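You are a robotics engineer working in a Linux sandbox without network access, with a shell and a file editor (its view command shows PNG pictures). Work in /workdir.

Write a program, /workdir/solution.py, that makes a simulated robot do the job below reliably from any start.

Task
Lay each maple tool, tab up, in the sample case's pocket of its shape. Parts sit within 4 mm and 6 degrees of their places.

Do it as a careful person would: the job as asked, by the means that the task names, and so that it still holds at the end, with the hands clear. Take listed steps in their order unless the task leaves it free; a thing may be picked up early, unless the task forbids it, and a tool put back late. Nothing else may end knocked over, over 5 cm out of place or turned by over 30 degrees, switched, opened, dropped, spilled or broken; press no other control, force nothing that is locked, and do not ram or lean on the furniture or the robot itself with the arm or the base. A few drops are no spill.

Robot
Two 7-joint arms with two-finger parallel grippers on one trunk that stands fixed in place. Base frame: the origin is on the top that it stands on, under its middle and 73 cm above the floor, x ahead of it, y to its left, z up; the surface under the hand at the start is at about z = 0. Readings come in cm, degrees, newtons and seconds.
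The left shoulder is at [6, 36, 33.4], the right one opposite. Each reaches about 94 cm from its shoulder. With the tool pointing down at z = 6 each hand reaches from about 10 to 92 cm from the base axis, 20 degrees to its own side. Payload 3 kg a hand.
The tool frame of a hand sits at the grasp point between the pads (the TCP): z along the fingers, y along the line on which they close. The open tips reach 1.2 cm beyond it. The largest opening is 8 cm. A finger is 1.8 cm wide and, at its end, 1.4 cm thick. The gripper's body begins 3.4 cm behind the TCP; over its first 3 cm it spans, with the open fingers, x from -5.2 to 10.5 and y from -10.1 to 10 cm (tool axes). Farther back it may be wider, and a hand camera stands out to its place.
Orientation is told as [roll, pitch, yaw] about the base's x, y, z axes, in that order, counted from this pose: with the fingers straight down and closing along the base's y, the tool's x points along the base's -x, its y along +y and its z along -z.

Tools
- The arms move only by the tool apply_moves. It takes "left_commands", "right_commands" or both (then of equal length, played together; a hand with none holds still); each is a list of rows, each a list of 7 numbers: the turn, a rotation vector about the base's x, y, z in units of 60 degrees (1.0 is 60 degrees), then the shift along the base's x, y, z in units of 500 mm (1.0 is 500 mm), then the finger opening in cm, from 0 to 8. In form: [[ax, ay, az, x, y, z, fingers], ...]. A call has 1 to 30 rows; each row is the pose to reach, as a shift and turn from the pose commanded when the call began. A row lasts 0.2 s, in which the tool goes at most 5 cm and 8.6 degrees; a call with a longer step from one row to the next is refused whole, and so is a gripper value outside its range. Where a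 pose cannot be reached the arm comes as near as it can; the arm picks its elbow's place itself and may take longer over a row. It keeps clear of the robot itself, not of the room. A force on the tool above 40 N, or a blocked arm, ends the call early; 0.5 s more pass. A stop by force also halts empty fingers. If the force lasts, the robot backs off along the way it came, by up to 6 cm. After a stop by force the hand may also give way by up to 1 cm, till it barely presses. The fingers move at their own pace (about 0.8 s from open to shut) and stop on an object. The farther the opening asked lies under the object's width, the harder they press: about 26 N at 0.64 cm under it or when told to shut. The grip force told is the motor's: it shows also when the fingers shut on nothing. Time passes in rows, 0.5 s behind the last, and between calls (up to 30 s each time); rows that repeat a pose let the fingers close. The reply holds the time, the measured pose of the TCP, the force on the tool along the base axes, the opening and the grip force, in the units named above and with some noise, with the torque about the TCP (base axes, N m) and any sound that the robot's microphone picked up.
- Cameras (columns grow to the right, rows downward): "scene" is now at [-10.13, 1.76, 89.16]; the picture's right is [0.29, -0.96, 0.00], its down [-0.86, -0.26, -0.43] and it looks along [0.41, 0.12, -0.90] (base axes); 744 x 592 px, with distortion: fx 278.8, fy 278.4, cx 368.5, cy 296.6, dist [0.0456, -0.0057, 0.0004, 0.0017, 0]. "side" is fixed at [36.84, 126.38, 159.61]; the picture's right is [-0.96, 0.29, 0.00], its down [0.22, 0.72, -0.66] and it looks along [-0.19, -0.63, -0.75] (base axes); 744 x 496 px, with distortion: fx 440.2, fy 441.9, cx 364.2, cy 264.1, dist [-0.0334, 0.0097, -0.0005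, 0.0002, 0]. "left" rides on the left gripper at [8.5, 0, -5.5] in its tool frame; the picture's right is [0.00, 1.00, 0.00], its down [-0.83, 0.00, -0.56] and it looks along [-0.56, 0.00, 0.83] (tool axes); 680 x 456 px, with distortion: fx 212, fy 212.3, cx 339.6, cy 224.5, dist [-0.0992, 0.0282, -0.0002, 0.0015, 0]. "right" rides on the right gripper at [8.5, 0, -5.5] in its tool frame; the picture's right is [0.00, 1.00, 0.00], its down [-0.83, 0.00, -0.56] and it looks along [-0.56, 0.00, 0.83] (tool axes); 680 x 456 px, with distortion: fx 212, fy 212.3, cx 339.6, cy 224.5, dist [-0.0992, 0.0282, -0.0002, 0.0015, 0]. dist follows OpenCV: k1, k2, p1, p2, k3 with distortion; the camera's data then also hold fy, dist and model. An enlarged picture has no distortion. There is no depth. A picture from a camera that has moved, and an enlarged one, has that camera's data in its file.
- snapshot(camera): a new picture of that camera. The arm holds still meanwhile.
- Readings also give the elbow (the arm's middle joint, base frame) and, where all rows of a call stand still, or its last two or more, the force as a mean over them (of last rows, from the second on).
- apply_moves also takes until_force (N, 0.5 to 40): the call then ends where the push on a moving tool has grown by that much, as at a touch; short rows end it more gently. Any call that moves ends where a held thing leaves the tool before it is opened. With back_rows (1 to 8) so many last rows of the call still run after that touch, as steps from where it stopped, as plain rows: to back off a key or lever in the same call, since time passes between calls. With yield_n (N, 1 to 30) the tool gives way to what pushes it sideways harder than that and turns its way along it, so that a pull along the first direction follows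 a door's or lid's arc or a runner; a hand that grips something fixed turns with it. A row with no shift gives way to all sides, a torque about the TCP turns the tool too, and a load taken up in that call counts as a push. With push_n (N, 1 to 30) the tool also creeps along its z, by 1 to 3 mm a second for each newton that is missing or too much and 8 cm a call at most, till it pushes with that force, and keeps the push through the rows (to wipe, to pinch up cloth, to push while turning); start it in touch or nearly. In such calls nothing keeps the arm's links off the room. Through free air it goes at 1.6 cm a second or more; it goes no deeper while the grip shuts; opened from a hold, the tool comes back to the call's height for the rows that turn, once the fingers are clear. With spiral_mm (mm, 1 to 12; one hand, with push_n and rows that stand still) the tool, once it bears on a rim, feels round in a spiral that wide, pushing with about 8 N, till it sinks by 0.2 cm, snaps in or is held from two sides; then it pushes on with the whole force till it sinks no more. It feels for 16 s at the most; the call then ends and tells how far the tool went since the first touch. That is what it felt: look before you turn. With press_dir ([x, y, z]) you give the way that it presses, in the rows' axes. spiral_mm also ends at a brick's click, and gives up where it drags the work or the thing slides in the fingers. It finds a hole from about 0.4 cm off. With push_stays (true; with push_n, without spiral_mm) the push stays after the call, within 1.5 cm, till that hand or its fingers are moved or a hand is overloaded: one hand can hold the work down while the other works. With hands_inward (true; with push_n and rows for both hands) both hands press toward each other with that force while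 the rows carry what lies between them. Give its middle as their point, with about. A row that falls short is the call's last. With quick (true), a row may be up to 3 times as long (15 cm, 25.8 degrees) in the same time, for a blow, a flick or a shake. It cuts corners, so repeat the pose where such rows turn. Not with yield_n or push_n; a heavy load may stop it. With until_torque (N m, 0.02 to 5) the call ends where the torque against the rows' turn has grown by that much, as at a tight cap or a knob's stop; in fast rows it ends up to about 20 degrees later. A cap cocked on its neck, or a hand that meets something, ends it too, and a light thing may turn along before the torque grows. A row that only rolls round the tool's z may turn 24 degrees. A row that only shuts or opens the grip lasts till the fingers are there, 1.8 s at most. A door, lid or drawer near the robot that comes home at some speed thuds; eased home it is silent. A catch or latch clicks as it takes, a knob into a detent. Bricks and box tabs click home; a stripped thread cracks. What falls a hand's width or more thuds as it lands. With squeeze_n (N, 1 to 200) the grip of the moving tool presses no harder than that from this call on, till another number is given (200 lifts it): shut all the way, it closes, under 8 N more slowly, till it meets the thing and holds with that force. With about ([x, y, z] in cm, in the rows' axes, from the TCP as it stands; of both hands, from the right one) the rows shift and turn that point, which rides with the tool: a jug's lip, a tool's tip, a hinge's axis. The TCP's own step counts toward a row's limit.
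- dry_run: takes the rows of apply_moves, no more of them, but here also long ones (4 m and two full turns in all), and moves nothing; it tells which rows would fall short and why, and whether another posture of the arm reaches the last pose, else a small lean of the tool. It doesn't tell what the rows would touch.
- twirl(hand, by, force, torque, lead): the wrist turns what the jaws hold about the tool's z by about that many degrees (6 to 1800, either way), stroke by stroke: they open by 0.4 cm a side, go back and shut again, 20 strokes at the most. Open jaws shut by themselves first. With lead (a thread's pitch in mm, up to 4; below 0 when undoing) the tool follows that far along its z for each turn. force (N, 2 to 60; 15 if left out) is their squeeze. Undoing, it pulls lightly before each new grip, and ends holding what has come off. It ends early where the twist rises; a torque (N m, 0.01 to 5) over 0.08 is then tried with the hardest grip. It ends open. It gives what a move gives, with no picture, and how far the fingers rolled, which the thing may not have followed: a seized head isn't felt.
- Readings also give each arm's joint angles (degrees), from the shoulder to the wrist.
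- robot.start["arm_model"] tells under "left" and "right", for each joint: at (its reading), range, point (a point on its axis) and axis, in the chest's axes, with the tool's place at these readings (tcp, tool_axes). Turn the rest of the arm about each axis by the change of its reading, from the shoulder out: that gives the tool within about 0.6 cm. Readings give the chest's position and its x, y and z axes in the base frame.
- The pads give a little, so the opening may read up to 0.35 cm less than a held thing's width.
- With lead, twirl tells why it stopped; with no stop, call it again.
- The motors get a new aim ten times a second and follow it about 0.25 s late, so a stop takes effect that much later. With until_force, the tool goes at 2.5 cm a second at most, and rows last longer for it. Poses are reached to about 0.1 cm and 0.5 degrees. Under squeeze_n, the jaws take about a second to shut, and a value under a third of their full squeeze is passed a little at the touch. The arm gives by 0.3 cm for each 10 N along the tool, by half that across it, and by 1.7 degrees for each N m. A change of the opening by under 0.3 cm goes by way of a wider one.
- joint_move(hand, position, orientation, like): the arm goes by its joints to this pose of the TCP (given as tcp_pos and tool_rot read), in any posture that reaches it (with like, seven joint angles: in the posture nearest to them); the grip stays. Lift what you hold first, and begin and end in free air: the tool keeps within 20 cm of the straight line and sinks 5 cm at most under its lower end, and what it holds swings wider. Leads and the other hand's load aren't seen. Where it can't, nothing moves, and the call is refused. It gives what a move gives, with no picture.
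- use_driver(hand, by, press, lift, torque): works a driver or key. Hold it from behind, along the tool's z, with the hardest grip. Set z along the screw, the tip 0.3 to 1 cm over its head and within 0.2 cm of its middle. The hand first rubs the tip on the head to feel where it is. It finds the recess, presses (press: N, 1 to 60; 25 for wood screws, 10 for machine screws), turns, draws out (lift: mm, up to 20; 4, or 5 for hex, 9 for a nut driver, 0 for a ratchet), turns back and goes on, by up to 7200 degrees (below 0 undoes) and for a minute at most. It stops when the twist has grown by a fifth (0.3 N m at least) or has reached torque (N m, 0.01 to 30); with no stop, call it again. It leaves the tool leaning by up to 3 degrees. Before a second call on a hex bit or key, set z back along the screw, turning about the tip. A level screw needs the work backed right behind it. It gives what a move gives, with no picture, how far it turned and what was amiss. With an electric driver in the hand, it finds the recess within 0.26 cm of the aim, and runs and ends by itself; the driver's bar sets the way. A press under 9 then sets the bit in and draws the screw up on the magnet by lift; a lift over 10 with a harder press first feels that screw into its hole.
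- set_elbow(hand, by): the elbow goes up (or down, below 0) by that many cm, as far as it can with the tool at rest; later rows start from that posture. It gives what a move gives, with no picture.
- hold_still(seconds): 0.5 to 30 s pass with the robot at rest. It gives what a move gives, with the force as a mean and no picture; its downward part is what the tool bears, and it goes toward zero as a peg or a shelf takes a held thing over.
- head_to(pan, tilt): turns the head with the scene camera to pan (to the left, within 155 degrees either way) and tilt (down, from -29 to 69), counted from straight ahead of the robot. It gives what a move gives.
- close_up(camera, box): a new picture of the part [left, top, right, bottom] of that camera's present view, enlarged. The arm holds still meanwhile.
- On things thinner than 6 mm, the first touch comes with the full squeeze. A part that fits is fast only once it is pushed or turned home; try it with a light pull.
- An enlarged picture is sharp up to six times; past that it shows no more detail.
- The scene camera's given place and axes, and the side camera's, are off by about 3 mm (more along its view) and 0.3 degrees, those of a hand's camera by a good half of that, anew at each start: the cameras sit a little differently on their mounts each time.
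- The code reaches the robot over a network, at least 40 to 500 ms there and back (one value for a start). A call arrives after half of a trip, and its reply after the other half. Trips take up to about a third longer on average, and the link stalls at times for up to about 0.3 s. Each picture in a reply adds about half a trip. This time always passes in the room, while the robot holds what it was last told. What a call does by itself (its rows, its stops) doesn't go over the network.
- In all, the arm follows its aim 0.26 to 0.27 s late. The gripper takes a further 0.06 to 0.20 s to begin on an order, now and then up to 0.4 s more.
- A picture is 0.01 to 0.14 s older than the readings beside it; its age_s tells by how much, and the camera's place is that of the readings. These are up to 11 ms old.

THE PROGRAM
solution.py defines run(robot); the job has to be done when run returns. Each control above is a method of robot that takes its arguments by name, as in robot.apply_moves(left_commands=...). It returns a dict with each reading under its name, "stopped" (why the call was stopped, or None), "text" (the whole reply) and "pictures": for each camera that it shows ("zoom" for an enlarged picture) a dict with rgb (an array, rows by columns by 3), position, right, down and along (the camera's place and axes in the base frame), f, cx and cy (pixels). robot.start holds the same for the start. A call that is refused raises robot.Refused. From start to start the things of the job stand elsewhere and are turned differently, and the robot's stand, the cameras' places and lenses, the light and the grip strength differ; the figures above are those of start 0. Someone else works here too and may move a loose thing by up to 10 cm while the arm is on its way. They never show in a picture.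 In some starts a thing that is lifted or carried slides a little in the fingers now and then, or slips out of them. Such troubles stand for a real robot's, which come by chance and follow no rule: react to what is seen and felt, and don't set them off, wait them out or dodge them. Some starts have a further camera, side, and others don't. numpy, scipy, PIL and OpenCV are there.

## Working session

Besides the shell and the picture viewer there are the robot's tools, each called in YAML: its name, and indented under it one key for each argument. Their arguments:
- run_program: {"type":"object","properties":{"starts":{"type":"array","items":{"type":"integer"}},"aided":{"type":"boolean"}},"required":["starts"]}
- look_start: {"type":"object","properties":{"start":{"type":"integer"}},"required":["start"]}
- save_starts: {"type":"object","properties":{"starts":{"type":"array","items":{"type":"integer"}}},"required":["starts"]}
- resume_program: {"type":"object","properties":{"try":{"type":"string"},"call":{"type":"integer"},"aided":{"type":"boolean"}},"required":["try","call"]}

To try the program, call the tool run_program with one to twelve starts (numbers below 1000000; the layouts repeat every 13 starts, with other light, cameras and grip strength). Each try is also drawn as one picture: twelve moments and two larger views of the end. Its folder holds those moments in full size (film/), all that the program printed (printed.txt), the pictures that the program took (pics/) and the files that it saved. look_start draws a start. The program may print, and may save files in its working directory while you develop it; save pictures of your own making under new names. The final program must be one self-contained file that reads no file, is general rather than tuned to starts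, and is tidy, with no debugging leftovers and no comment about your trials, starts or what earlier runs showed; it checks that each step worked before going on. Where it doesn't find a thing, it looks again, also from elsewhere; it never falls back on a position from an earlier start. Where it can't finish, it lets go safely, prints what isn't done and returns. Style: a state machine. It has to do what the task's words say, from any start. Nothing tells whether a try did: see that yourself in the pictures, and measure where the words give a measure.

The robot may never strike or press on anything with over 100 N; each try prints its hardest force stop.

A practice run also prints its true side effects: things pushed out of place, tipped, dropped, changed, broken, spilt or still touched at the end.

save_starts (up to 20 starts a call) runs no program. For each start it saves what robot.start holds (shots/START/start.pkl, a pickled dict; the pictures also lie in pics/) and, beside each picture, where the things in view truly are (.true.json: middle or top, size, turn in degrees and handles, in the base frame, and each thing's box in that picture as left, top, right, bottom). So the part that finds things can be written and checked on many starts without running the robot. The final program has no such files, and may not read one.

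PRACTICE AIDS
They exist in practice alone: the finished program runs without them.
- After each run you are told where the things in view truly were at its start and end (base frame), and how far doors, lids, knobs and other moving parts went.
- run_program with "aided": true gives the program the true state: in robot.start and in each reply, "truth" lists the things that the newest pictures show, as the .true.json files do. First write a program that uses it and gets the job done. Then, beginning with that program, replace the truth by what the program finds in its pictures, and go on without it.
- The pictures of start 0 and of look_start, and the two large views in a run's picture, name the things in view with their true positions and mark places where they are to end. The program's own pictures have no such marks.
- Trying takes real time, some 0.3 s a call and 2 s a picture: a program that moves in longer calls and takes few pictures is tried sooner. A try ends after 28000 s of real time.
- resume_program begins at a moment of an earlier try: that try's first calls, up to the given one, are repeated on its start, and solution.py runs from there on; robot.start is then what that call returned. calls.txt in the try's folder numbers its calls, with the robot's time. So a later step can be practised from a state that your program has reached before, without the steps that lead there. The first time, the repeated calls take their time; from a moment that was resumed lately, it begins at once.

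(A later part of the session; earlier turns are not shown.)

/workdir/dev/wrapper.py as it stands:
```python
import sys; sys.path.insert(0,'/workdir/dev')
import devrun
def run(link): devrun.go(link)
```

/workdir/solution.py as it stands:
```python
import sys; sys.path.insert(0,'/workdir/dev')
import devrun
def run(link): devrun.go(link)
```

```bash
cd /workdir/dev; sleep 120; cat r1.txt; cat devrun.py; cat sum.py; cmp wrapper.py ../solution.py && echo wrapper
```

```text
1 dusting brush picks=0:0s tight=[]:11s tight=[[-71, 84, 76, 123, -82, 75, -128]]:70s direct8:0s table8:3s direct30:0s table30:4s hop:9s directNone:0s tableNone+:11s ('right', array([ 37.7, -58.1]))
1 dusting brush picks=0:0s tight=[]:15s tight=[]:66s None
"""dev wrapper round the real job: logs truth beside the estimates and keeps the views"""
import pickle,time,traceback,lib
from lib import *
from spy import Spy
np.set_printoptions(precision=2,suppress=True,linewidth=170)
def tpose(t): return shift(*t['centre'][:2],t['foot_top_z'][0] if t.get('tilt',0)<2 else t['centre'][2]-1.75)@turn(z=t['yaw'])
def err(a,b): d,r=difference(b,a);return np.r_[d,r]
def go(link,keep=True,setup=None):
    link=Spy(link);J=Job(link);R=J.robot;T=link.T;out=[]
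    orig=R.view
    def view(camera,picture,boxes):
        v=orig(camera,picture,boxes);v.idx=len(out);v.call=link.n
        pic={k:x for k,x in picture.items() if k!='rgb'};pic['jpg']=cv2.imencode('.jpg',picture['rgb'],[cv2.IMWRITE_JPEG_QUALITY,97,cv2.IMWRITE_JPEG_SAMPLING_FACTOR,cv2.IMWRITE_JPEG_SAMPLING_FACTOR_444])[1] if keep else None
        out.append(dict(tag=J.tag,call=link.n,hand=camera,pic=pic,carrier=v.carrier,mount=v.mount,spheres=v.spheres,truth=dict(T),
            held=J.held,shape=J.transfer and J.transfer.shape.name,case=J.scene.case,leaflet=J.scene.leaflet,tools={s.name:p for s,p in J.scene.tools.items()},fits=[]))
        return v
    R.view=view
    fs=lib.fit_shape
    def fit(views,shape,pose,spread=LYING,*a,**k):
        m=fs(views,shape,pose,spread,*a,**k);t=T.get('maple '+shape.name)
        out[views[-1].idx]['fits'].append((shape.name,pose,m.pose,m.agreement,m.seen))
        if J.tag not in('survey','search','look','examine') or m.good(.45):
            link.note('fit',shape.name,'view',views[-1].idx,'SINK' if spread is SINKING else 'FREE' if spread is FREE else '',f'ag {m.agreement:.2f} seen {m.seen:.2f} moved',err(m.pose,pose),*(('err',err(m.pose,tpose(t)),'tilt',t.get('tilt')) if t else ()))
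        return m
    lib.fit_shape=fit
    fr=lib.fit_rim
    def rim(views,r,pose,*a,**k):
        p,m,g=fr(views,r,pose,*a,**k);link.note('rim',len(r),p[:3,3],round(heading(p),2),'mount',err(m,views[0].mount),round(g,2));return p,m,g
    lib.fit_rim=rim
    mv=R.move
    def move(hand,poses,*a,**k):
        q=ARMS[hand].follow(R.joints(hand),poses)[0][0,-1] if len(poses)>5 else None
        mv(hand,poses,*a,**k)
        if q is not None: link.note('drift',(R.joints(hand)-q).round(1),'elbow',np.linalg.norm(np.diff(ARMS[hand].frames([q,R.joints(hand)])[:,4,:3,3],axis=0)).round(1))
    R.move=move
    def wrap(obj,name):
        f=getattr(obj,name)
        def g(*a,**k):
            old=J.tag;J.tag=name;t0=time.process_time();tr=J.transfer
            if name!='look': link.note('STATE',name,tr.shape.name if tr else '')
            try: r=f(*a,**k)
            except Setback as e: link.note('SETBACK',name,e);raise
            except Exception as e: link.note('SETBACK Error',name,traceback.format_exc());raise
            finally:
                if name=='look': J.tag=old
            if J.transfer is not tr and J.transfer:
                tr=J.transfer;link.note('PLAN',tr.shape.name,tr.hand,'w',round(tr.grasp.width,1),'gcost',round(tr.grasp.cost,1),'slant',round(180-slant(tr.grasp.pose)),'to',tr.target[:3,3],'tilt',round(slant(J.scene.tools.get(tr.shape,np.eye(4)))),'>',round(slant(tr.target)),'skew',round(apart(tr.grasp.pose,tr.grasp.entry)[1]),tr.posture.round(),'level' if tr.path is not None else 'JOINTS','cpu',round(time.process_time()-t0,1))
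            if name=='look': link.note('missing',[s.name for s in J.scene.missing],'puzzles',[p.round(1) for p in J.scene.puzzles])
            return r
        g.__name__=name;setattr(obj,name,g)
    note=J.scene.note
    def noted(shape,pose,seated=False):
        t=T.get('maple '+shape.name);note(shape,pose,seated)
        if t and (J.tag in('examine','look','release') and not seated or t.get('tilt',0)>2):
            link.note('NOTE',shape.name,'seated' if seated else '',pose[:3,3],'tilt',round(slant(pose)),'true tilt',t.get('tilt'),'dist',np.linalg.norm(place(pose,[0,0,1.75])-t['centre']).round(2))
    J.scene.note=noted
    J.tag=''
    for n in STATES:
        if hasattr(J,n): wrap(J,n)
    wrap(J.observer,'look')
    if setup: setup(J,link)
    try: J.run()
    except Exception: traceback.print_exc(file=link.f);link.f.flush();print(traceback.format_exc())
    link.note('cpu',time.process_time())
    pickle.dump(out,open('out.pkl','wb'))
STATES='clear_view find_case calibrate survey search choose approach grasp carry seat set_down release recover inspect retire report examine take_back let_go right drag'.split()
"""summary of runs: python sum.py RUN..."""
import sys,re,glob
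for pat in sys.argv[1:]:
  for d in sorted(glob.glob(f'/workdir/runs/{pat}*')):
    print('==',d.split('/')[-1]);n=0;last=''
    for l in open(d+'/log.txt'):
        m=re.match(r'(\d+) ',l)
        if m: n=int(m.group(1))
        if re.search(r'PLAN|SETBACK|REFUSED|# cpu|Error|DROP|NOTE.*tilt [1-9]',l):
            l=re.sub(r' +',' ',l.strip()).replace('# ','').replace('; the commanded pose is now the measured one','')
            if 'REFUSED' in l: l='REFUSED '+re.sub(r".*'like': ",'',l)[:60]
            if 'PLAN' in l and re.search(r'4.6\d?\] tilt 0',l) and 'level' in l: l=' '.join(l.split(' to ')[:1])
            if l!=last: print(n,l[:170])
            last=l
wrapper
```

run_program:
  starts: [40,44,49]
  aided: true

```text
start 40: the program ran to its end; ended at 1382 s after 642 calls; force stops 0; side effects: none; picture: runs/027_start40/film.png
truly, at the start (base frame, cm): maple open spanner middle [21.9, -36.6, 1.8], turned 150.0 degrees; maple mallet middle [4.6, 20.1, 1.8], turned -108.0 degrees; maple stubby driver middle [11.6, -50.9, 1.8], turned -120.0 degrees; maple tape measure middle [18.7, 29.6, 1.8], turned 45.0 degrees; maple pliers middle [35.6, -40.7, 1.8], turned -93.0 degrees; maple ring spanner middle [19.5, 16.9, 1.8], turned -31.0 degrees; maple plumb bob middle [35.0, 33.4, 1.8], turned 85.0 degrees; maple dusting brush middle [52.8, -25.3, 1.8], turned -55.0 degrees; maple magnifier middle [36.8, -59.6, 1.8], turned -59.0 degrees; maple clamp middle [14.2, -3.1, 1.8], turned 96.0 degrees; maple try square middle [41.9, 14.9, 1.8], turned -80.0 degrees; maple angle key middle [24.1, -51.1, 1.8], turned -123.0 degrees; maple pocket level middle [59.0, -4.4, 1.8], turned -92.0 degrees; sample case lid middle [51.9, -10.0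, 18.5], turned to 102.0 degrees (shut 0.0, open 102.0); leaflet middle [64.4, -53.7, 13.3], turned -93.0 degrees; sample case middle [32.5, -10.0, 3.2], turned -90.0 degrees
truly, at the end (base frame, cm): maple open spanner middle [41.7, -1.6, 6.4], turned -90.0 degrees; maple mallet middle [40.8, -18.9, 6.4], turned -90.0 degrees; maple stubby driver middle [37.6, -0.1, 6.4], turned -90.0 degrees; maple tape measure middle [35.5, -10.0, 6.4], turned -90.0 degrees; maple pliers middle [34.4, -20.0, 6.4], turned -90.0 degrees; maple ring spanner middle [33.7, 0.0, 6.4], turned -90.0 degrees; maple plumb bob middle [31.0, -9.6, 6.4], turned -90.0 degrees; maple dusting brush middle [53.8, -24.2, 1.8], turned -66.0 degrees; maple magnifier middle [28.6, 1.0, 6.4], turned -90.0 degrees; maple clamp middle [26.3, -10.5, 6.4], turned -90.0 degrees; maple try square middle [25.5, -20.7, 6.4], turned -90.0 degrees; maple angle key middle [23.7, 0.6, 6.4], turned -90.0 degrees; maple pocket level middle [23.7, -18.8, 6.4], turned -90.0 degrees
truly, parts that move: sample case lid turns from 0 (shut) to 102 (open) degrees: 102 at the start, 102 to 102 on the way, 102 at the end; sample case latch turns from 0 (shut) to 125 (open) degrees: 125 at the start, 125 to 125 on the way, 125 at the end
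The stubby driver is not where it was.
The stubby driver is in its pocket.
The mallet is in its pocket.
The open spanner is in its pocket.
The ring spanner is in its pocket.
The pliers is in its pocket.
The tape measure is in its pocket.
The magnifier is in its pocket.
The plumb bob is in its pocket.
The clamp is in its pocket.
grasp: the fingers did not get hold of the dusting brush
The pocket level is in its pocket.
The angle key is in its pocket.
The try square is in its pocket.
grasp: the fingers did not get hold of the dusting brush
grasp: the fingers did not get hold of the dusting brush
Not in the case: dusting brush.

start 44: the program ran to its end; ended at 1283 s after 565 calls; force stops 0; side effects: none; picture: runs/027_start44/film.png
truly, at the start (base frame, cm): maple open spanner middle [24.5, -34.5, 1.8], turned 112.0 degrees; maple mallet middle [5.3, 22.1, 1.8], turned -143.0 degrees; maple stubby driver middle [33.2, -35.1, 1.8], turned -101.0 degrees; maple tape measure middle [26.3, 48.3, 1.8], turned -117.0 degrees; maple pliers middle [33.0, -52.6, 1.8], turned -32.0 degrees; maple ring spanner middle [52.6, 18.1, 1.8], turned 176.0 degrees; maple plumb bob middle [23.0, 34.1, 1.8], turned 173.0 degrees; maple dusting brush middle [1.9, -20.4, 1.8], turned 139.0 degrees; maple magnifier middle [8.9, -60.2, 1.8], turned 179.0 degrees; maple clamp middle [34.8, 38.2, 1.8], turned -87.0 degrees; maple try square middle [31.1, 23.3, 1.8], turned -89.0 degrees; maple pocket level middle [53.4, 26.8, 1.8], turned -110.0 degrees; sample case lid middle [46.9, -5.0, 18.5], turned to 102.0 degrees (shut 0.0, open 102.0); sample case middle [27.5, -5.0, 3.2], turned -90.0 degrees
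truly, at the end (base frame, cm): maple open spanner middle [36.6, 3.3, 6.4], turned -90.0 degrees; maple mallet middle [35.9, -14.2, 6.4], turned -90.0 degrees; maple stubby driver middle [32.5, 4.8, 6.4], turned -90.0 degrees; maple tape measure middle [30.5, -5.1, 6.4], turned -90.0 degrees; maple pliers middle [29.5, -15.0, 6.4], turned -90.0 degrees; maple ring spanner middle [28.5, 4.9, 6.4], turned -90.0 degrees; maple plumb bob middle [26.1, -4.6, 6.4], turned -90.0 degrees; maple dusting brush middle [25.2, -15.4, 6.4], turned -90.0 degrees; maple magnifier middle [23.6, 6.0, 6.4], turned -90.0 degrees; maple clamp middle [21.4, -5.4, 6.4], turned -89.0 degrees; maple try square middle [20.5, -15.7, 6.4], turned -90.0 degrees; maple angle key middle [18.9, 5.5, 6.4], turned -90.0 degrees; maple pocket level middle [18.4, -13.8, 6.4], turned 90.0 degrees
truly, parts that move: sample case lid turns from 0 (shut) to 102 (open) degrees: 102 at the start, 102 to 102 on the way, 102 at the end; sample case latch turns from 0 (shut) to 125 (open) degrees: 125 at the start, 125 to 125 on the way, 125 at the end
The stubby driver is in its pocket.
The mallet is in its pocket.
The open spanner is in its pocket.
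The ring spanner is in its pocket.
The pliers is in its pocket.
The tape measure is in its pocket.
The magnifier is in its pocket.
The plumb bob is in its pocket.
The clamp is in its pocket.
approach: the right hand fell short by 1.5 cm and 3 degrees
approach: the right hand fell short by 1.4 cm and 2 degrees
The dusting brush is in its pocket.
The pocket level is in its pocket.
The angle key is in its pocket.
The try square is in its pocket.
All tools are in their pockets.

start 49: the program ran to its end; ended at 950 s after 538 calls; force stops 0; side effects: none; picture: runs/027_start49/film.png
truly, at the start (base frame, cm): maple open spanner middle [14.0, -1.9, 1.8], turned -95.0 degrees; maple mallet middle [22.3, 46.4, 1.8], turned -19.0 degrees; maple stubby driver middle [2.5, -15.2, 1.8], turned -71.0 degrees; maple tape measure middle [24.9, 59.0, 1.8], turned 48.0 degrees; maple pliers middle [32.8, -9.7, 1.8], turned -27.0 degrees; maple ring spanner middle [2.8, 53.5, 1.8], turned 158.0 degrees; maple plumb bob middle [51.8, 65.9, 1.8], turned -21.0 degrees; maple dusting brush middle [43.6, -6.8, 1.8], turned -74.0 degrees; maple magnifier middle [38.2, -21.6, 1.8], turned 101.0 degrees; maple clamp middle [36.8, 54.6, 1.8], turned -113.0 degrees; maple try square middle [46.4, 48.2, 1.8], turned -85.0 degrees; maple angle key middle [34.1, -31.2, 1.8], turned 162.0 degrees; maple pocket level middle [37.9, 67.7, 1.8], turned 129.0 degrees; sample case lid middle [51.9, 20.0, 18.5], turned to 102.0 degrees (shut 0.0, open 102.0); leaflet middle [65.8, -13.0, 13.3], turned -89.0 degrees; sample case middle [32.5, 20.0, 3.2], turned -90.0 degrees
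truly, at the end (base frame, cm): maple open spanner middle [41.9, 28.3, 6.4], turned -90.0 degrees; maple mallet middle [40.9, 11.0, 6.4], turned -90.0 degrees; maple stubby driver middle [37.5, 29.8, 6.4], turned -90.0 degrees; maple tape measure middle [35.5, 19.9, 6.4], turned -90.0 degrees; maple pliers middle [34.6, 10.0, 6.4], turned -90.0 degrees; maple ring spanner middle [33.6, 30.0, 6.4], turned -90.0 degrees; maple plumb bob middle [31.1, 20.3, 6.4], turned -90.0 degrees; maple dusting brush middle [30.4, 9.6, 6.4], turned -90.0 degrees; maple magnifier middle [28.8, 31.1, 6.4], turned -90.0 degrees; maple clamp middle [26.5, 19.6, 6.4], turned -90.0 degrees; maple try square middle [25.6, 9.3, 6.4], turned -90.0 degrees; maple angle key middle [23.8, 30.6, 6.4], turned -90.0 degrees; maple pocket level middle [23.7, 11.1, 6.4], turned -90.0 degrees
truly, parts that move: sample case lid turns from 0 (shut) to 102 (open) degrees: 102 at the start, 102 to 102 on the way, 102 at the end; sample case latch turns from 0 (shut) to 125 (open) degrees: 125 at the start, 125 to 125 on the way, 125 at the end
The stubby driver is in its pocket.
The mallet is in its pocket.
The open spanner is in its pocket.
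The ring spanner is in its pocket.
The pliers is in its pocket.
The tape measure is not where it was.
The tape measure is in its pocket.
carry: the right hand was stopped: stopped in row 8 (right hand): the held thing left the tool; the commanded pose is now the measured one
The magnifier is in its pocket.
The plumb bob is in its pocket.
The clamp is in its pocket.
The dusting brush is in its pocket.
The pocket level is in its pocket.
The angle key is in its pocket.
The try square is in its pocket.
All tools are in their pockets.
```

```bash
cd /workdir/dev; python sum.py 027_start40 | cut -c1-170 | tail -22; grep -c leant ../runs/027*/log.txt
```

```text
122 PLAN mallet right w 0.8 gcost 1.7 slant 20 to [10.77 9.67 0. ] tilt 0 > 0 skew 0 [ 82. 26. 4. 132. -64. 7. 75.] level cpu 2.8
150 PLAN mallet left w 0.8 gcost 3.4 slant 20 to [42.68 45.75 0. ] tilt 0 > 0 skew 0 [ 85. -3. -3. 169. -17. 34. -12.] level cpu 0.6
175 PLAN mallet left w 4.0 gcost 3.0 slant 0
209 PLAN open spanner right w 0.8 gcost 4.2 slant 50 to [ 14.11 -63.85 0. ] tilt 0 > 0 skew 0 [-16. 6. 2. 165. 14. 58. 3.] level cpu 0.5
235 PLAN open spanner right w 4.0 gcost 6.3 slant 40
261 PLAN ring spanner right w 0.8 gcost 0.0 slant 0
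283 PLAN pliers left w 0.8 gcost 1.7 slant 20
312 PLAN tape measure left w 2.6 gcost 7.2 slant 50
331 PLAN magnifier right w 0.8 gcost 0.0 slant 0
359 PLAN plumb bob right w 0.8 gcost 0.0 slant 0
382 PLAN clamp left w 3.5 gcost 5.6 slant 10
410 PLAN pocket level left w 0.8 gcost 10.6 slant 59 to [37.6 45.06 0. ] tilt 0 > 0 skew 24 [-6. 54. 34. 96. 40. 53. 53.] level cpu 94.5
435 PLAN dusting brush right w 2.0 gcost 18.2 slant 9 to [ 41.56 -40.46 0. ] tilt 0 > 0 skew 52 [ 108. -85. -102. 124. -81. 76. -128.] JOINTS cpu 88.5
452 SETBACK grasp the fingers did not get hold of the dusting brush
469 PLAN pocket level left w 0.8 gcost 0.8 slant 10
489 PLAN angle key right w 3.4 gcost 5.5 slant 30
517 PLAN try square left w 0.8 gcost 0.0 slant 0
547 PLAN dusting brush right w 2.1 gcost 16.9 slant 8 to [ 43.44 -53.73 0. ] tilt 0 > 0 skew 52 [ 108. -85. -101. 124. -80. 76. -129.] JOINTS cpu 92.7
564 SETBACK grasp the fingers did not get hold of the dusting brush
584 PLAN dusting brush right w 2.0 gcost 17.2 slant 9 to [ 33.01 -41.9 0. ] tilt 0 > 0 skew 51 [ 108. -83. -102. 124. -79. 75. -128.] JOINTS cpu 92.1
602 SETBACK grasp the fingers did not get hold of the dusting brush
622 cpu 936.073474881
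../runs/027_start40/log.txt:0
../runs/027_start44/log.txt:0
../runs/027_start49/log.txt:0
```

View /workdir/runs/027_start40/film.png

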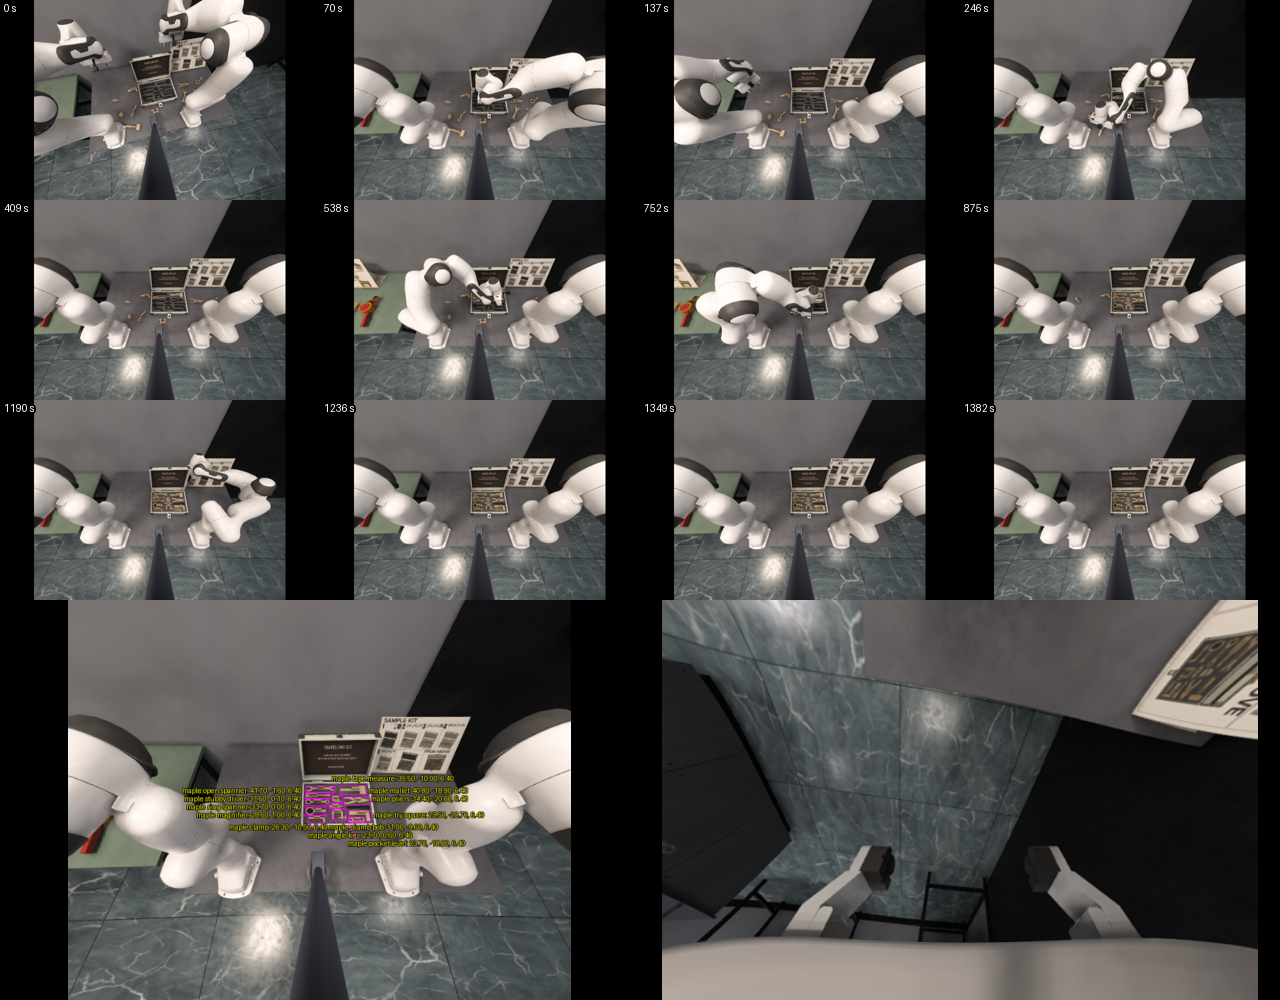

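```bash
cd /workdir/dev; cat lg.py; python lg.py 027_start40 435 456 | cut -c1-260
```

```text
"""compact log: python lg.py RUN from to"""
import sys,re
L=open(f'/workdir/runs/{sys.argv[1]}/log.txt').read().split('\n');a,b=int(sys.argv[2]),int(sys.argv[3]);on=False
for l in L:
    m=re.match(r'(\d+) ',l)
    if m: on=a<=int(m.group(1))<=b
    if on and 'close_up' not in l:
        l=re.sub(r'\["(left|right) joints allow[^"]*",? ?','[',l);l=l.replace(' None','').replace("'",'')
        l=re.sub(r"\{position.*?\} ",'',l);print(re.sub(r' +',' ',l)[:230])
435 snapshot scene {} -> 
 # missing [] puzzles []
 # STATE choose pocket level
 # PLAN dusting brush right w 2.0 gcost 18.2 slant 9 to [ 41.56 -40.46 0. ] tilt 0 > 0 skew 52 [ 108. -85. -102. 124. -81. 76. -128.] JOINTS cpu 88.5
 # STATE approach dusting brush
436 829.0 apply_moves right {rows: 2, last: [0.0, 0.0, 0.0, 0.0, 0.0, 0.0, 7.95]} -> [14.34, -82.84, 39.96] [0.0, -0.1, -79.9] [-78.7, -15.0, -1.2, 125.0, -0.3, 69.8, 0.2] 8.01 [0.7, -0.4, 0.3] []
437 832.7 joint_move right -> [28.53, -75.65, 51.79] [-10.3, -6.9, -12.4] [-29.9, -28.7, -22.8, 120.7, -15.0, 74.4, -35.7] 8.01 [0.4, 0.0, -0.2] 
438 835.0 joint_move right -> [39.0, -68.95, 54.52] [-16.4, -4.1, 52.5] [17.3, -41.5, -43.9, 116.7, -28.3, 78.3, -73.0] 8.01 [0.2, 0.0, -1.5] 
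439 837.5 joint_move right -> [54.37, -57.46, 44.5] [-13.6, -1.8, 117.5] [66.4, -54.3, -66.6, 112.7, -42.2, 81.9, -109.1] 8.01 [0.0, 0.5, -0.5] 
440 840.0 joint_move right -> [62.41, -29.01, 23.76] [-8.0, -9.1, -172.1] [116.5, -68.1, -89.0, 108.1, -57.0, 86.9, -144.4] 8.01 [0.0, 0.0, -0.6] 
441 841.1 joint_move right -> [59.34, -28.97, 16.87] [-9.8, -16.0, -169.0] [116.8, -74.6, -93.2, 110.7, -59.5, 89.3, -144.9] 8.01 [-0.1, 0.2, 0.0] 
442 842.3 joint_move right -> [57.77, -29.54, 14.93] [-8.9, -13.5, -171.1] [112.7, -76.0, -93.9, 116.7, -63.6, 85.4, -141.7] 8.01 [0.8, 0.8, 0.9] 
443 843.5 joint_move right -> [57.39, -29.71, 12.31] [-10.9, -10.3, -173.7] [109.5, -78.9, -96.0, 120.4, -68.1, 79.7, -139.4] 8.01 [-0.1, 0.0, 0.4] 
444 844.6 joint_move right -> [56.79, -29.54, 10.36] [-10.9, -10.9, -174.2] [109.7, -79.5, -98.2, 121.2, -69.4, 78.2, -138.6] 8.01 [1.0, 0.2, 0.0] 
445 845.7 joint_move right -> [56.78, -30.0, 9.23] [-8.7, -7.2, -173.6] [108.5, -79.8, -99.2, 123.5, -74.8, 76.0, -137.8] 8.01 [-1.0, 1.2, 0.1] 
446 846.9 joint_move right -> [56.49, -29.83, 6.7] [-8.6, -7.9, -179.1] [108.1, -84.3, -100.7, 123.4, -79.2, 76.5, -131.7] 8.01 [0.1, -0.1, 0.5] 
447 848.0 joint_move right -> [55.84, -29.74, 4.98] [-7.7, -8.5, 177.6] [108.7, -82.7, -103.5, 124.1, -79.7, 73.7, -128.2] 8.01 [-0.9, 0.3, 0.2] 
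 # fit dusting brush view 125 ag 0.66 seen 0.89 moved [-0.28 -0.14 -0. 0. 0. 0.43] err [-0.16 -0.09 -0. 0. 0. 0.63] tilt 0
 # STATE grasp dusting brush
dry right {rows: 3, last: [-0.14, 0.13, 0.65, -0.22, -0.15, 0.08, 7.95]} every row is in reach
449 849.5 apply_moves right {rows: 1, last: [-0.14, 0.13, 0.65, -0.35, 0.0, -1.04, 7.95]} -> [55.47, -29.78, 4.05] [-7.7, -8.7, 178.5] [108.7, -83.0, -104.6, 124.2, -80.4, 73.2, -128.9] 8.01 [-1.4, 0.2, 0.2] []
450 851.3 apply_moves right {rows: 4, last: [-0.14, -0.07, -0.25, -0.18, 0.27, -1.79, 7.95], until_force: 6.0} -> [55.37, -29.47, 2.81] [-7.0, -8.7, 178.4] [109.8, -83.1, -106.1, 123.8, -81.5, 72.4, -128.2] 8.0 [1.1, 0.1, 0.4] sto
451 852.5 apply_moves right {rows: 2, last: [0.0, 0.0, 0.0, 0.0, 0.0, 0.0, 7.95]} -> [55.36, -29.48, 2.81] [-7.1, -8.7, 178.4] [109.7, -83.2, -106.1, 123.8, -81.5, 72.4, -128.3] 8.0 [-0.6, 0.4, 0.8] []
452 853.7 apply_moves right {rows: 2, last: [0.45, -0.09, -0.24, 0.26, -0.41, 2.25, 7.95]} -> [55.66, -30.06, 5.09] [-7.8, -8.7, 177.9] [108.2, -82.1, -103.7, 124.4, -79.0, 73.4, -128.9] 8.01 [0.1, 0.2, 0.5] []
 # SETBACK grasp the fingers did not get hold of the dusting brush
 # STATE recover dusting brush
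 # STATE let_go dusting brush
453 snapshot right {} -> 
 # fit dusting brush view 127 ag 0.92 seen 0.85 moved [ 0.07 -0.16 -0. 0. 0. -1.61] err [-0.18 -0.08 -0. 0. 0. 0.89] tilt 0
 # NOTE dusting brush [ 52.62 -25.38 -0. ] tilt 0 true tilt 0 dist 0.21
 # missing [] puzzles []
 # STATE survey 
455 857.1 joint_move right -> [56.85, -29.92, 7.19] [-9.7, -6.7, -179.6] [108.1, -80.2, -102.1, 123.9, -76.5, 71.6, -132.5] 8.01 [0.2, 0.4, 1.5] 
456 858.2 joint_move right -> [57.03, -29.72, 9.5] [-10.9, -4.0, -174.2] [106.4, -82.0, -98.5, 125.1, -77.4, 73.9, -137.3] 8.01 [0.4, -0.3, 0.1] 
```

```bash
cd /workdir/dev; python sum.py 026_start27 | grep -i brush | cut -c1-200; python lg.py 027_start40 557 566 | cut -c1-260
```

```text
397 PLAN dusting brush right w 2.1 gcost 17.5 slant 8 to [ 42.1 -51.52 0. ] tilt 0 > 0 skew 52 [ 112. -73. -108. 124. -73. 65. -130.] JOINTS cpu 78.7
437 PLAN dusting brush right w 2.1 gcost 16.1 slant 8 to [ 39.43 -57.52 0. ] tilt 0 > 0 skew 53 [ -71. 80. 77. 124. -78. 74. -129.] JOINTS cpu 77.6
471 PLAN dusting brush right w 2.1 gcost 18.2 slant 8 to [ 39.08 -63.51 0. ] tilt 0 > 0 skew 53 [ -71. 84. 76. 124. -82. 75. -128.] JOINTS cpu 88.2
520 PLAN dusting brush right w 2.1 gcost 17.7 slant 8 to [ 40.31 -45.72 0. ] tilt 0 > 0 skew 52 [ 112. -74. -108. 124. -74. 65. -130.] JOINTS cpu 77.9
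549 PLAN dusting brush right w 1.9 gcost 11.6 slant 14 to [ 43.78 -41.26 0. ] tilt 0 > 0 skew 23 [-58. 51. 56. 130. -51. 37. 115.] JOINTS cpu 76.3
589 PLAN dusting brush right w 0.8 gcost 2.5 slant 30
636 SETBACK seat the dusting brush does not go into its pocket
637 PLAN dusting brush right w 0.8 gcost 2.5 slant 30 to [ 41.84 -50.09 0. ] tilt 0 > 0 skew 0 [ 23. -5. 24. 159. -24. 50. -25.] level cpu 0.6
649 PLAN dusting brush right w 3.0 gcost 4.7 slant 20
557 1178.2 joint_move right -> [57.71, -29.67, 9.31] [-12.5, -7.0, -175.9] [107.8, -83.2, -98.6, 122.0, -74.5, 75.4, -137.3] 7.03 [0.8, -0.2, -0.3] 
558 1179.3 joint_move right -> [56.49, -29.54, 8.02] [-7.9, -7.9, -178.2] [108.7, -82.1, -99.7, 123.6, -77.3, 76.9, -132.2] 7.03 [0.5, -0.2, -0.2] 
559 1180.3 joint_move right -> [55.97, -29.79, 6.03] [-8.0, -8.1, 178.5] [108.1, -82.8, -102.2, 124.3, -79.1, 74.6, -129.2] 7.03 [0.1, 0.0, -1.7] 
 # fit dusting brush view 150 ag 0.91 seen 0.86 moved [ 0.02 -0.01 -0. 0. 0. -0.3 ] err [-0.16 -0.09 -0. 0. 0. 0.59] tilt 0
 # STATE grasp dusting brush
dry right {rows: 3, last: [0.09, 0.12, -0.13, -0.02, -0.06, -0.02, 7.03]} every row is in reach
561 1181.9 apply_moves right {rows: 1, last: [0.09, 0.12, -0.13, -0.14, 0.16, -1.52, 7.03]} -> [55.92, -29.6, 4.41] [-8.1, -8.2, 178.6] [108.9, -83.4, -104.1, 123.8, -80.4, 73.3, -129.1] 7.03 [-0.7, -0.2, -0.8] []
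562 1183.5 apply_moves right {rows: 5, last: [-0.01, 0.03, -0.22, -0.27, 0.3, -2.15, 7.03], until_force: 6.0} -> [55.71, -29.52, 3.52] [-8.0, -8.3, 178.6] [109.1, -83.7, -105.2, 123.8, -81.3, 72.6, -128.9] 7.03 [1.0, -0.4, 0.2] st
563 1184.7 apply_moves right {rows: 2, last: [0.0, 0.0, 0.0, 0.0, 0.0, 0.0, 7.03]} -> [55.71, -29.52, 3.53] [-8.1, -8.3, 178.6] [109.1, -83.7, -105.1, 123.8, -81.2, 72.6, -129.0] 7.03 [0.3, 0.0, -0.2] []
564 1186.1 apply_moves right {rows: 3, last: [-0.02, -0.07, -0.22, 0.24, -0.33, 2.48, 7.03]} -> [55.9, -29.88, 6.06] [-8.1, -8.2, 178.1] [108.0, -82.2, -102.4, 124.5, -78.6, 74.0, -128.9] 7.03 [0.0, 0.4, 0.3] []
 # SETBACK grasp the fingers did not get hold of the dusting brush
 # STATE recover dusting brush
 # STATE let_go dusting brush
565 snapshot right {} -> 
 # fit dusting brush view 152 ag 0.96 seen 0.86 moved [ 0.04 -0.09 -0. 0. 0. -1.63] err [-0.15 -0.1 -0. 0. 0. 0.87] tilt 0
 # NOTE dusting brush [ 52.65 -25.4 -0. ] tilt 0 true tilt 0 dist 0.19
 # missing [] puzzles []
 # STATE survey 
```

```bash
cd /workdir/dev; export OMP_NUM_THREADS=1; grep -E "^(450|562|600) " ../runs/027_start40/log.txt | cut -c200-700; cat ov.py; cat ../src/55_scene.py; sed -n 1,135p ../src/00_head.py | grep -n -A22 "class Box"
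```

```text
72.4, -128.2] 8.0 [1.1, 0.1, 0.4] stopped in row 4 (right hand): the force on the tool changed by as much as was asked; the commanded pose now lies on the row's line, as far along as the tool got ["right joints allow a turn about the tool's z of: [250.0, -80.0]", "stopped in row 4 (right hand): the force on the tool changed by as much as was asked; the commanded pose now lies on the row's line, as far along as the tool got"]
2.6, -128.9] 7.03 [1.0, -0.4, 0.2] stopped in row 4 (right hand): the force on the tool changed by as much as was asked; the commanded pose now lies on the row's line, as far along as the tool got ["right joints allow a turn about the tool's z of: [290.0, -80.0]", "stopped in row 4 (right hand): the force on the tool changed by as much as was asked; the commanded pose now lies on the row's line, as far along as the tool got"]
]  ["right joints allow a turn about the tool's z of: [250.0, -80.0]"]
"""overlay: python ov.py RUN idx..."""
import sys,pickle
from lib import *
from cam import sheet
S={s.name:s for s in SHAPES}
np.set_printoptions(precision=2,suppress=True,linewidth=170)
def load(run): return pickle.load(open(f'/workdir/runs/{run}/out.pkl','rb'))
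def pic(o):
    p=dict(o['pic']);p['rgb']=cv2.imdecode(p['jpg'],1);return p
def mkview(o,boxes=()): return View(pic(o),o['carrier'],o['mount'],boxes,o['spheres'])
def tpose(t): return shift(*t['centre'][:2],t['foot_top_z'][0] if t.get('tilt',0)<2 else t['centre'][2]-1.75)@turn(z=t['yaw'])
def draw(im,v,sh,pose,col=(0,255,0),alle=False):
    pts,n,seen=silhouette(v,sh,pose)
    if alle:
        for p in v.project(place(pose,sh.edge_points)): cv2.circle(im,tuple(np.round(p*8).astype(int)),5,(0,120,255),-1,cv2.LINE_AA,3)
    for p,s in zip(v.project(place(pose,pts)),seen): cv2.circle(im,tuple(np.round(p*8).astype(int)),9,col if s else (255,0,0),-1,cv2.LINE_AA,3)
    return im
def bright(im): return np.clip(255*(im/255.)**0.7,0,255).astype(np.uint8)
if __name__=='__main__':
    O=load(sys.argv[1]);ims=[]
    for i in map(int,sys.argv[2:]):
        o=O[i];v=mkview(o);im=bright(pic(o)['rgb']).copy()
        for name,p0,p1,a,s in o['fits'][-1:]: draw(im,v,S[name],p1,alle=True)
        cv2.putText(im,f"{i} {o['tag']}",(5,20),0,.7,(255,255,0),2);ims.append(im)
    sheet(ims)


# ---------------------------------------------------------------- what is known of the table

class Scene:
    """The case, the leaflet, the tools that have been found, and the places that are worth a look."""

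    def __init__(self):
        self.case = self.leaflet = None
        self.tools, self.seated, self.puzzles = {}, set(), []
        (left, front), (right, back) = TABLE_LOW + 1, TABLE_HIGH
        self.cells = np.mgrid[left:right:2, front:back:2, 0:1].reshape(3, -1).T
        self.cells[(np.abs(self.cells[:, :2]) < CASE_HALF).all(1), 2] = FOAM_TOP
        self.curiosity = np.ones(len(self.cells))

    @property
    def missing(self):
        return [shape for shape in SHAPES if shape not in self.tools]

    def put_case(self, case):
        for shape in self.seated:
            self.tools[shape] = case @ inverse(self.case) @ self.tools[shape]
        self.case = case

    def seats(self, shape):
        return [self.case @ seat for seat in shape.seats]

    def furniture(self):
        wall = Box(self.case, [-300, TABLE_HIGH[1], 0], [300, TABLE_HIGH[1] + 30, 200])
        return case_boxes(self.case) + [wall] + (leaflet_boxes(self.leaflet) if self.leaflet is not None else [])

    def boxes(self, without=None, margin=0.1):
        return self.furniture() + [box for shape, pose in self.tools.items() if shape is not without
                                   for box in shape.boxes(pose, margin)]

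    def litter(self, ceiling):
        """Boxes over the table and the foam, where a tool may lie unknown, but no higher than the ceiling."""
        return [Box(self.case, [*TABLE_LOW, -5], [*TABLE_HIGH, min(TAB_TOP, ceiling)]),
                Box(self.case, [*-CASE_HALF, -5], [*CASE_HALF, min(FOAM_TOP + TAB_TOP + 1.5, ceiling)])]

    def bounds(self, pose):
        """Where a tool that starts at this pose may be carried, so that it lands on the table should it slip."""
        local = place(inverse(self.case), pose[:3, 3])[:2]
        low, high = np.minimum(TABLE_LOW + 8, local - 3), np.maximum(TABLE_HIGH - [8, 0], local + 3)
        return Bounds(self.case, [*low, -10], [*high, 45])

    def over_case(self, points):
        return (np.abs(place(inverse(self.case), points)[..., :2]) < CASE_HALF - CASE_RIM).all(-1)

    def ground(self, view, pixels):
        """Where the rays through these pixels meet the foam or the table; not a number if they miss both."""
        foam, table = view.on_level(pixels, FOAM_TOP), view.on_level(pixels, 0)
        local = place(inverse(self.case), table)[:, :2]
        table[((local < TABLE_LOW - 3) | (local > TABLE_HIGH + 3)).any(1)] = np.nan
        return np.where(self.over_case(foam)[:, None], foam, table)

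    def stray_wood(self, view):
        """Where the picture shows wood that no known tool accounts for."""
        known = np.zeros(view.wood.shape, np.uint8)
        for shape, pose in self.tools.items():
            if view.frames(place(pose, shape.edge_points), border=-20).any():
                mask = draw_shape(shape, lambda points: view.project(place(pose, points)), view.size)
                margin = (0.3 if shape in self.seated else 0.7) * view.scale(pose[:3, 3]) + 1
                known |= cv2.distanceTransform(1 - mask, cv2.DIST_L2, 3) < margin
        return (view.wood > 0.6) & (known == 0)

    def patches(self, view):
        return wood_patches(view.among(self.furniture()), self.stray_wood(view), self.ground)

    def spots(self):
        return place(self.case, self.cells) + 0.5 * UP

    def note(self, shape, pose, seated=False):
        self.tools[shape] = pose
        (self.seated.add if seated else self.seated.discard)(shape)
        if not self.missing:
            self.curiosity[:], self.puzzles = 0, []

    def lose(self, shape, point):
        """Forget where a tool is; it is likely to be near this point."""
        self.tools.pop(shape, None)
        self.seated.discard(shape)
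        distances = np.linalg.norm((self.spots() - point)[:, :2], axis=1)
        self.curiosity = np.maximum(self.curiosity, (distances < 18) + 2 * (distances < 9))
108:class Box:
109-    """An obstacle: the space between two corners given in the frame `pose`. A `brown` one can pass for wood."""
110-
111-    def __init__(self, pose, low, high, brown=False):
112-        low, high = np.array(low, float), np.array(high, float)
113-        self.brown = brown
114-        self.pose = pose @ shift(*(low + high) / 2)
115-        self.half = (high - low) / 2
116-        self.extent = np.abs(self.pose[:3, :3]) @ self.half
117-
118-    def local(self, points):
119-        return (points - self.pose[:3, 3]) @ self.pose[:3, :3]
120-
121-    def distance(self, points):
122-        beyond = np.abs(self.local(points)) - self.half
123-        return np.linalg.norm(np.maximum(beyond, 0), axis=-1) + np.minimum(beyond.max(-1), 0)
124-
125-    def hides(self, eye, points):
126-        """Which of the points the box hides from the eye."""
127-        origin = self.local(eye)
128-        rays = self.local(points) - origin + 1e-9
129-        a, b = (-self.half - origin) / rays, (self.half - origin) / rays
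130-        enter, leave = np.minimum(a, b).max(-1), np.maximum(a, b).min(-1)
```

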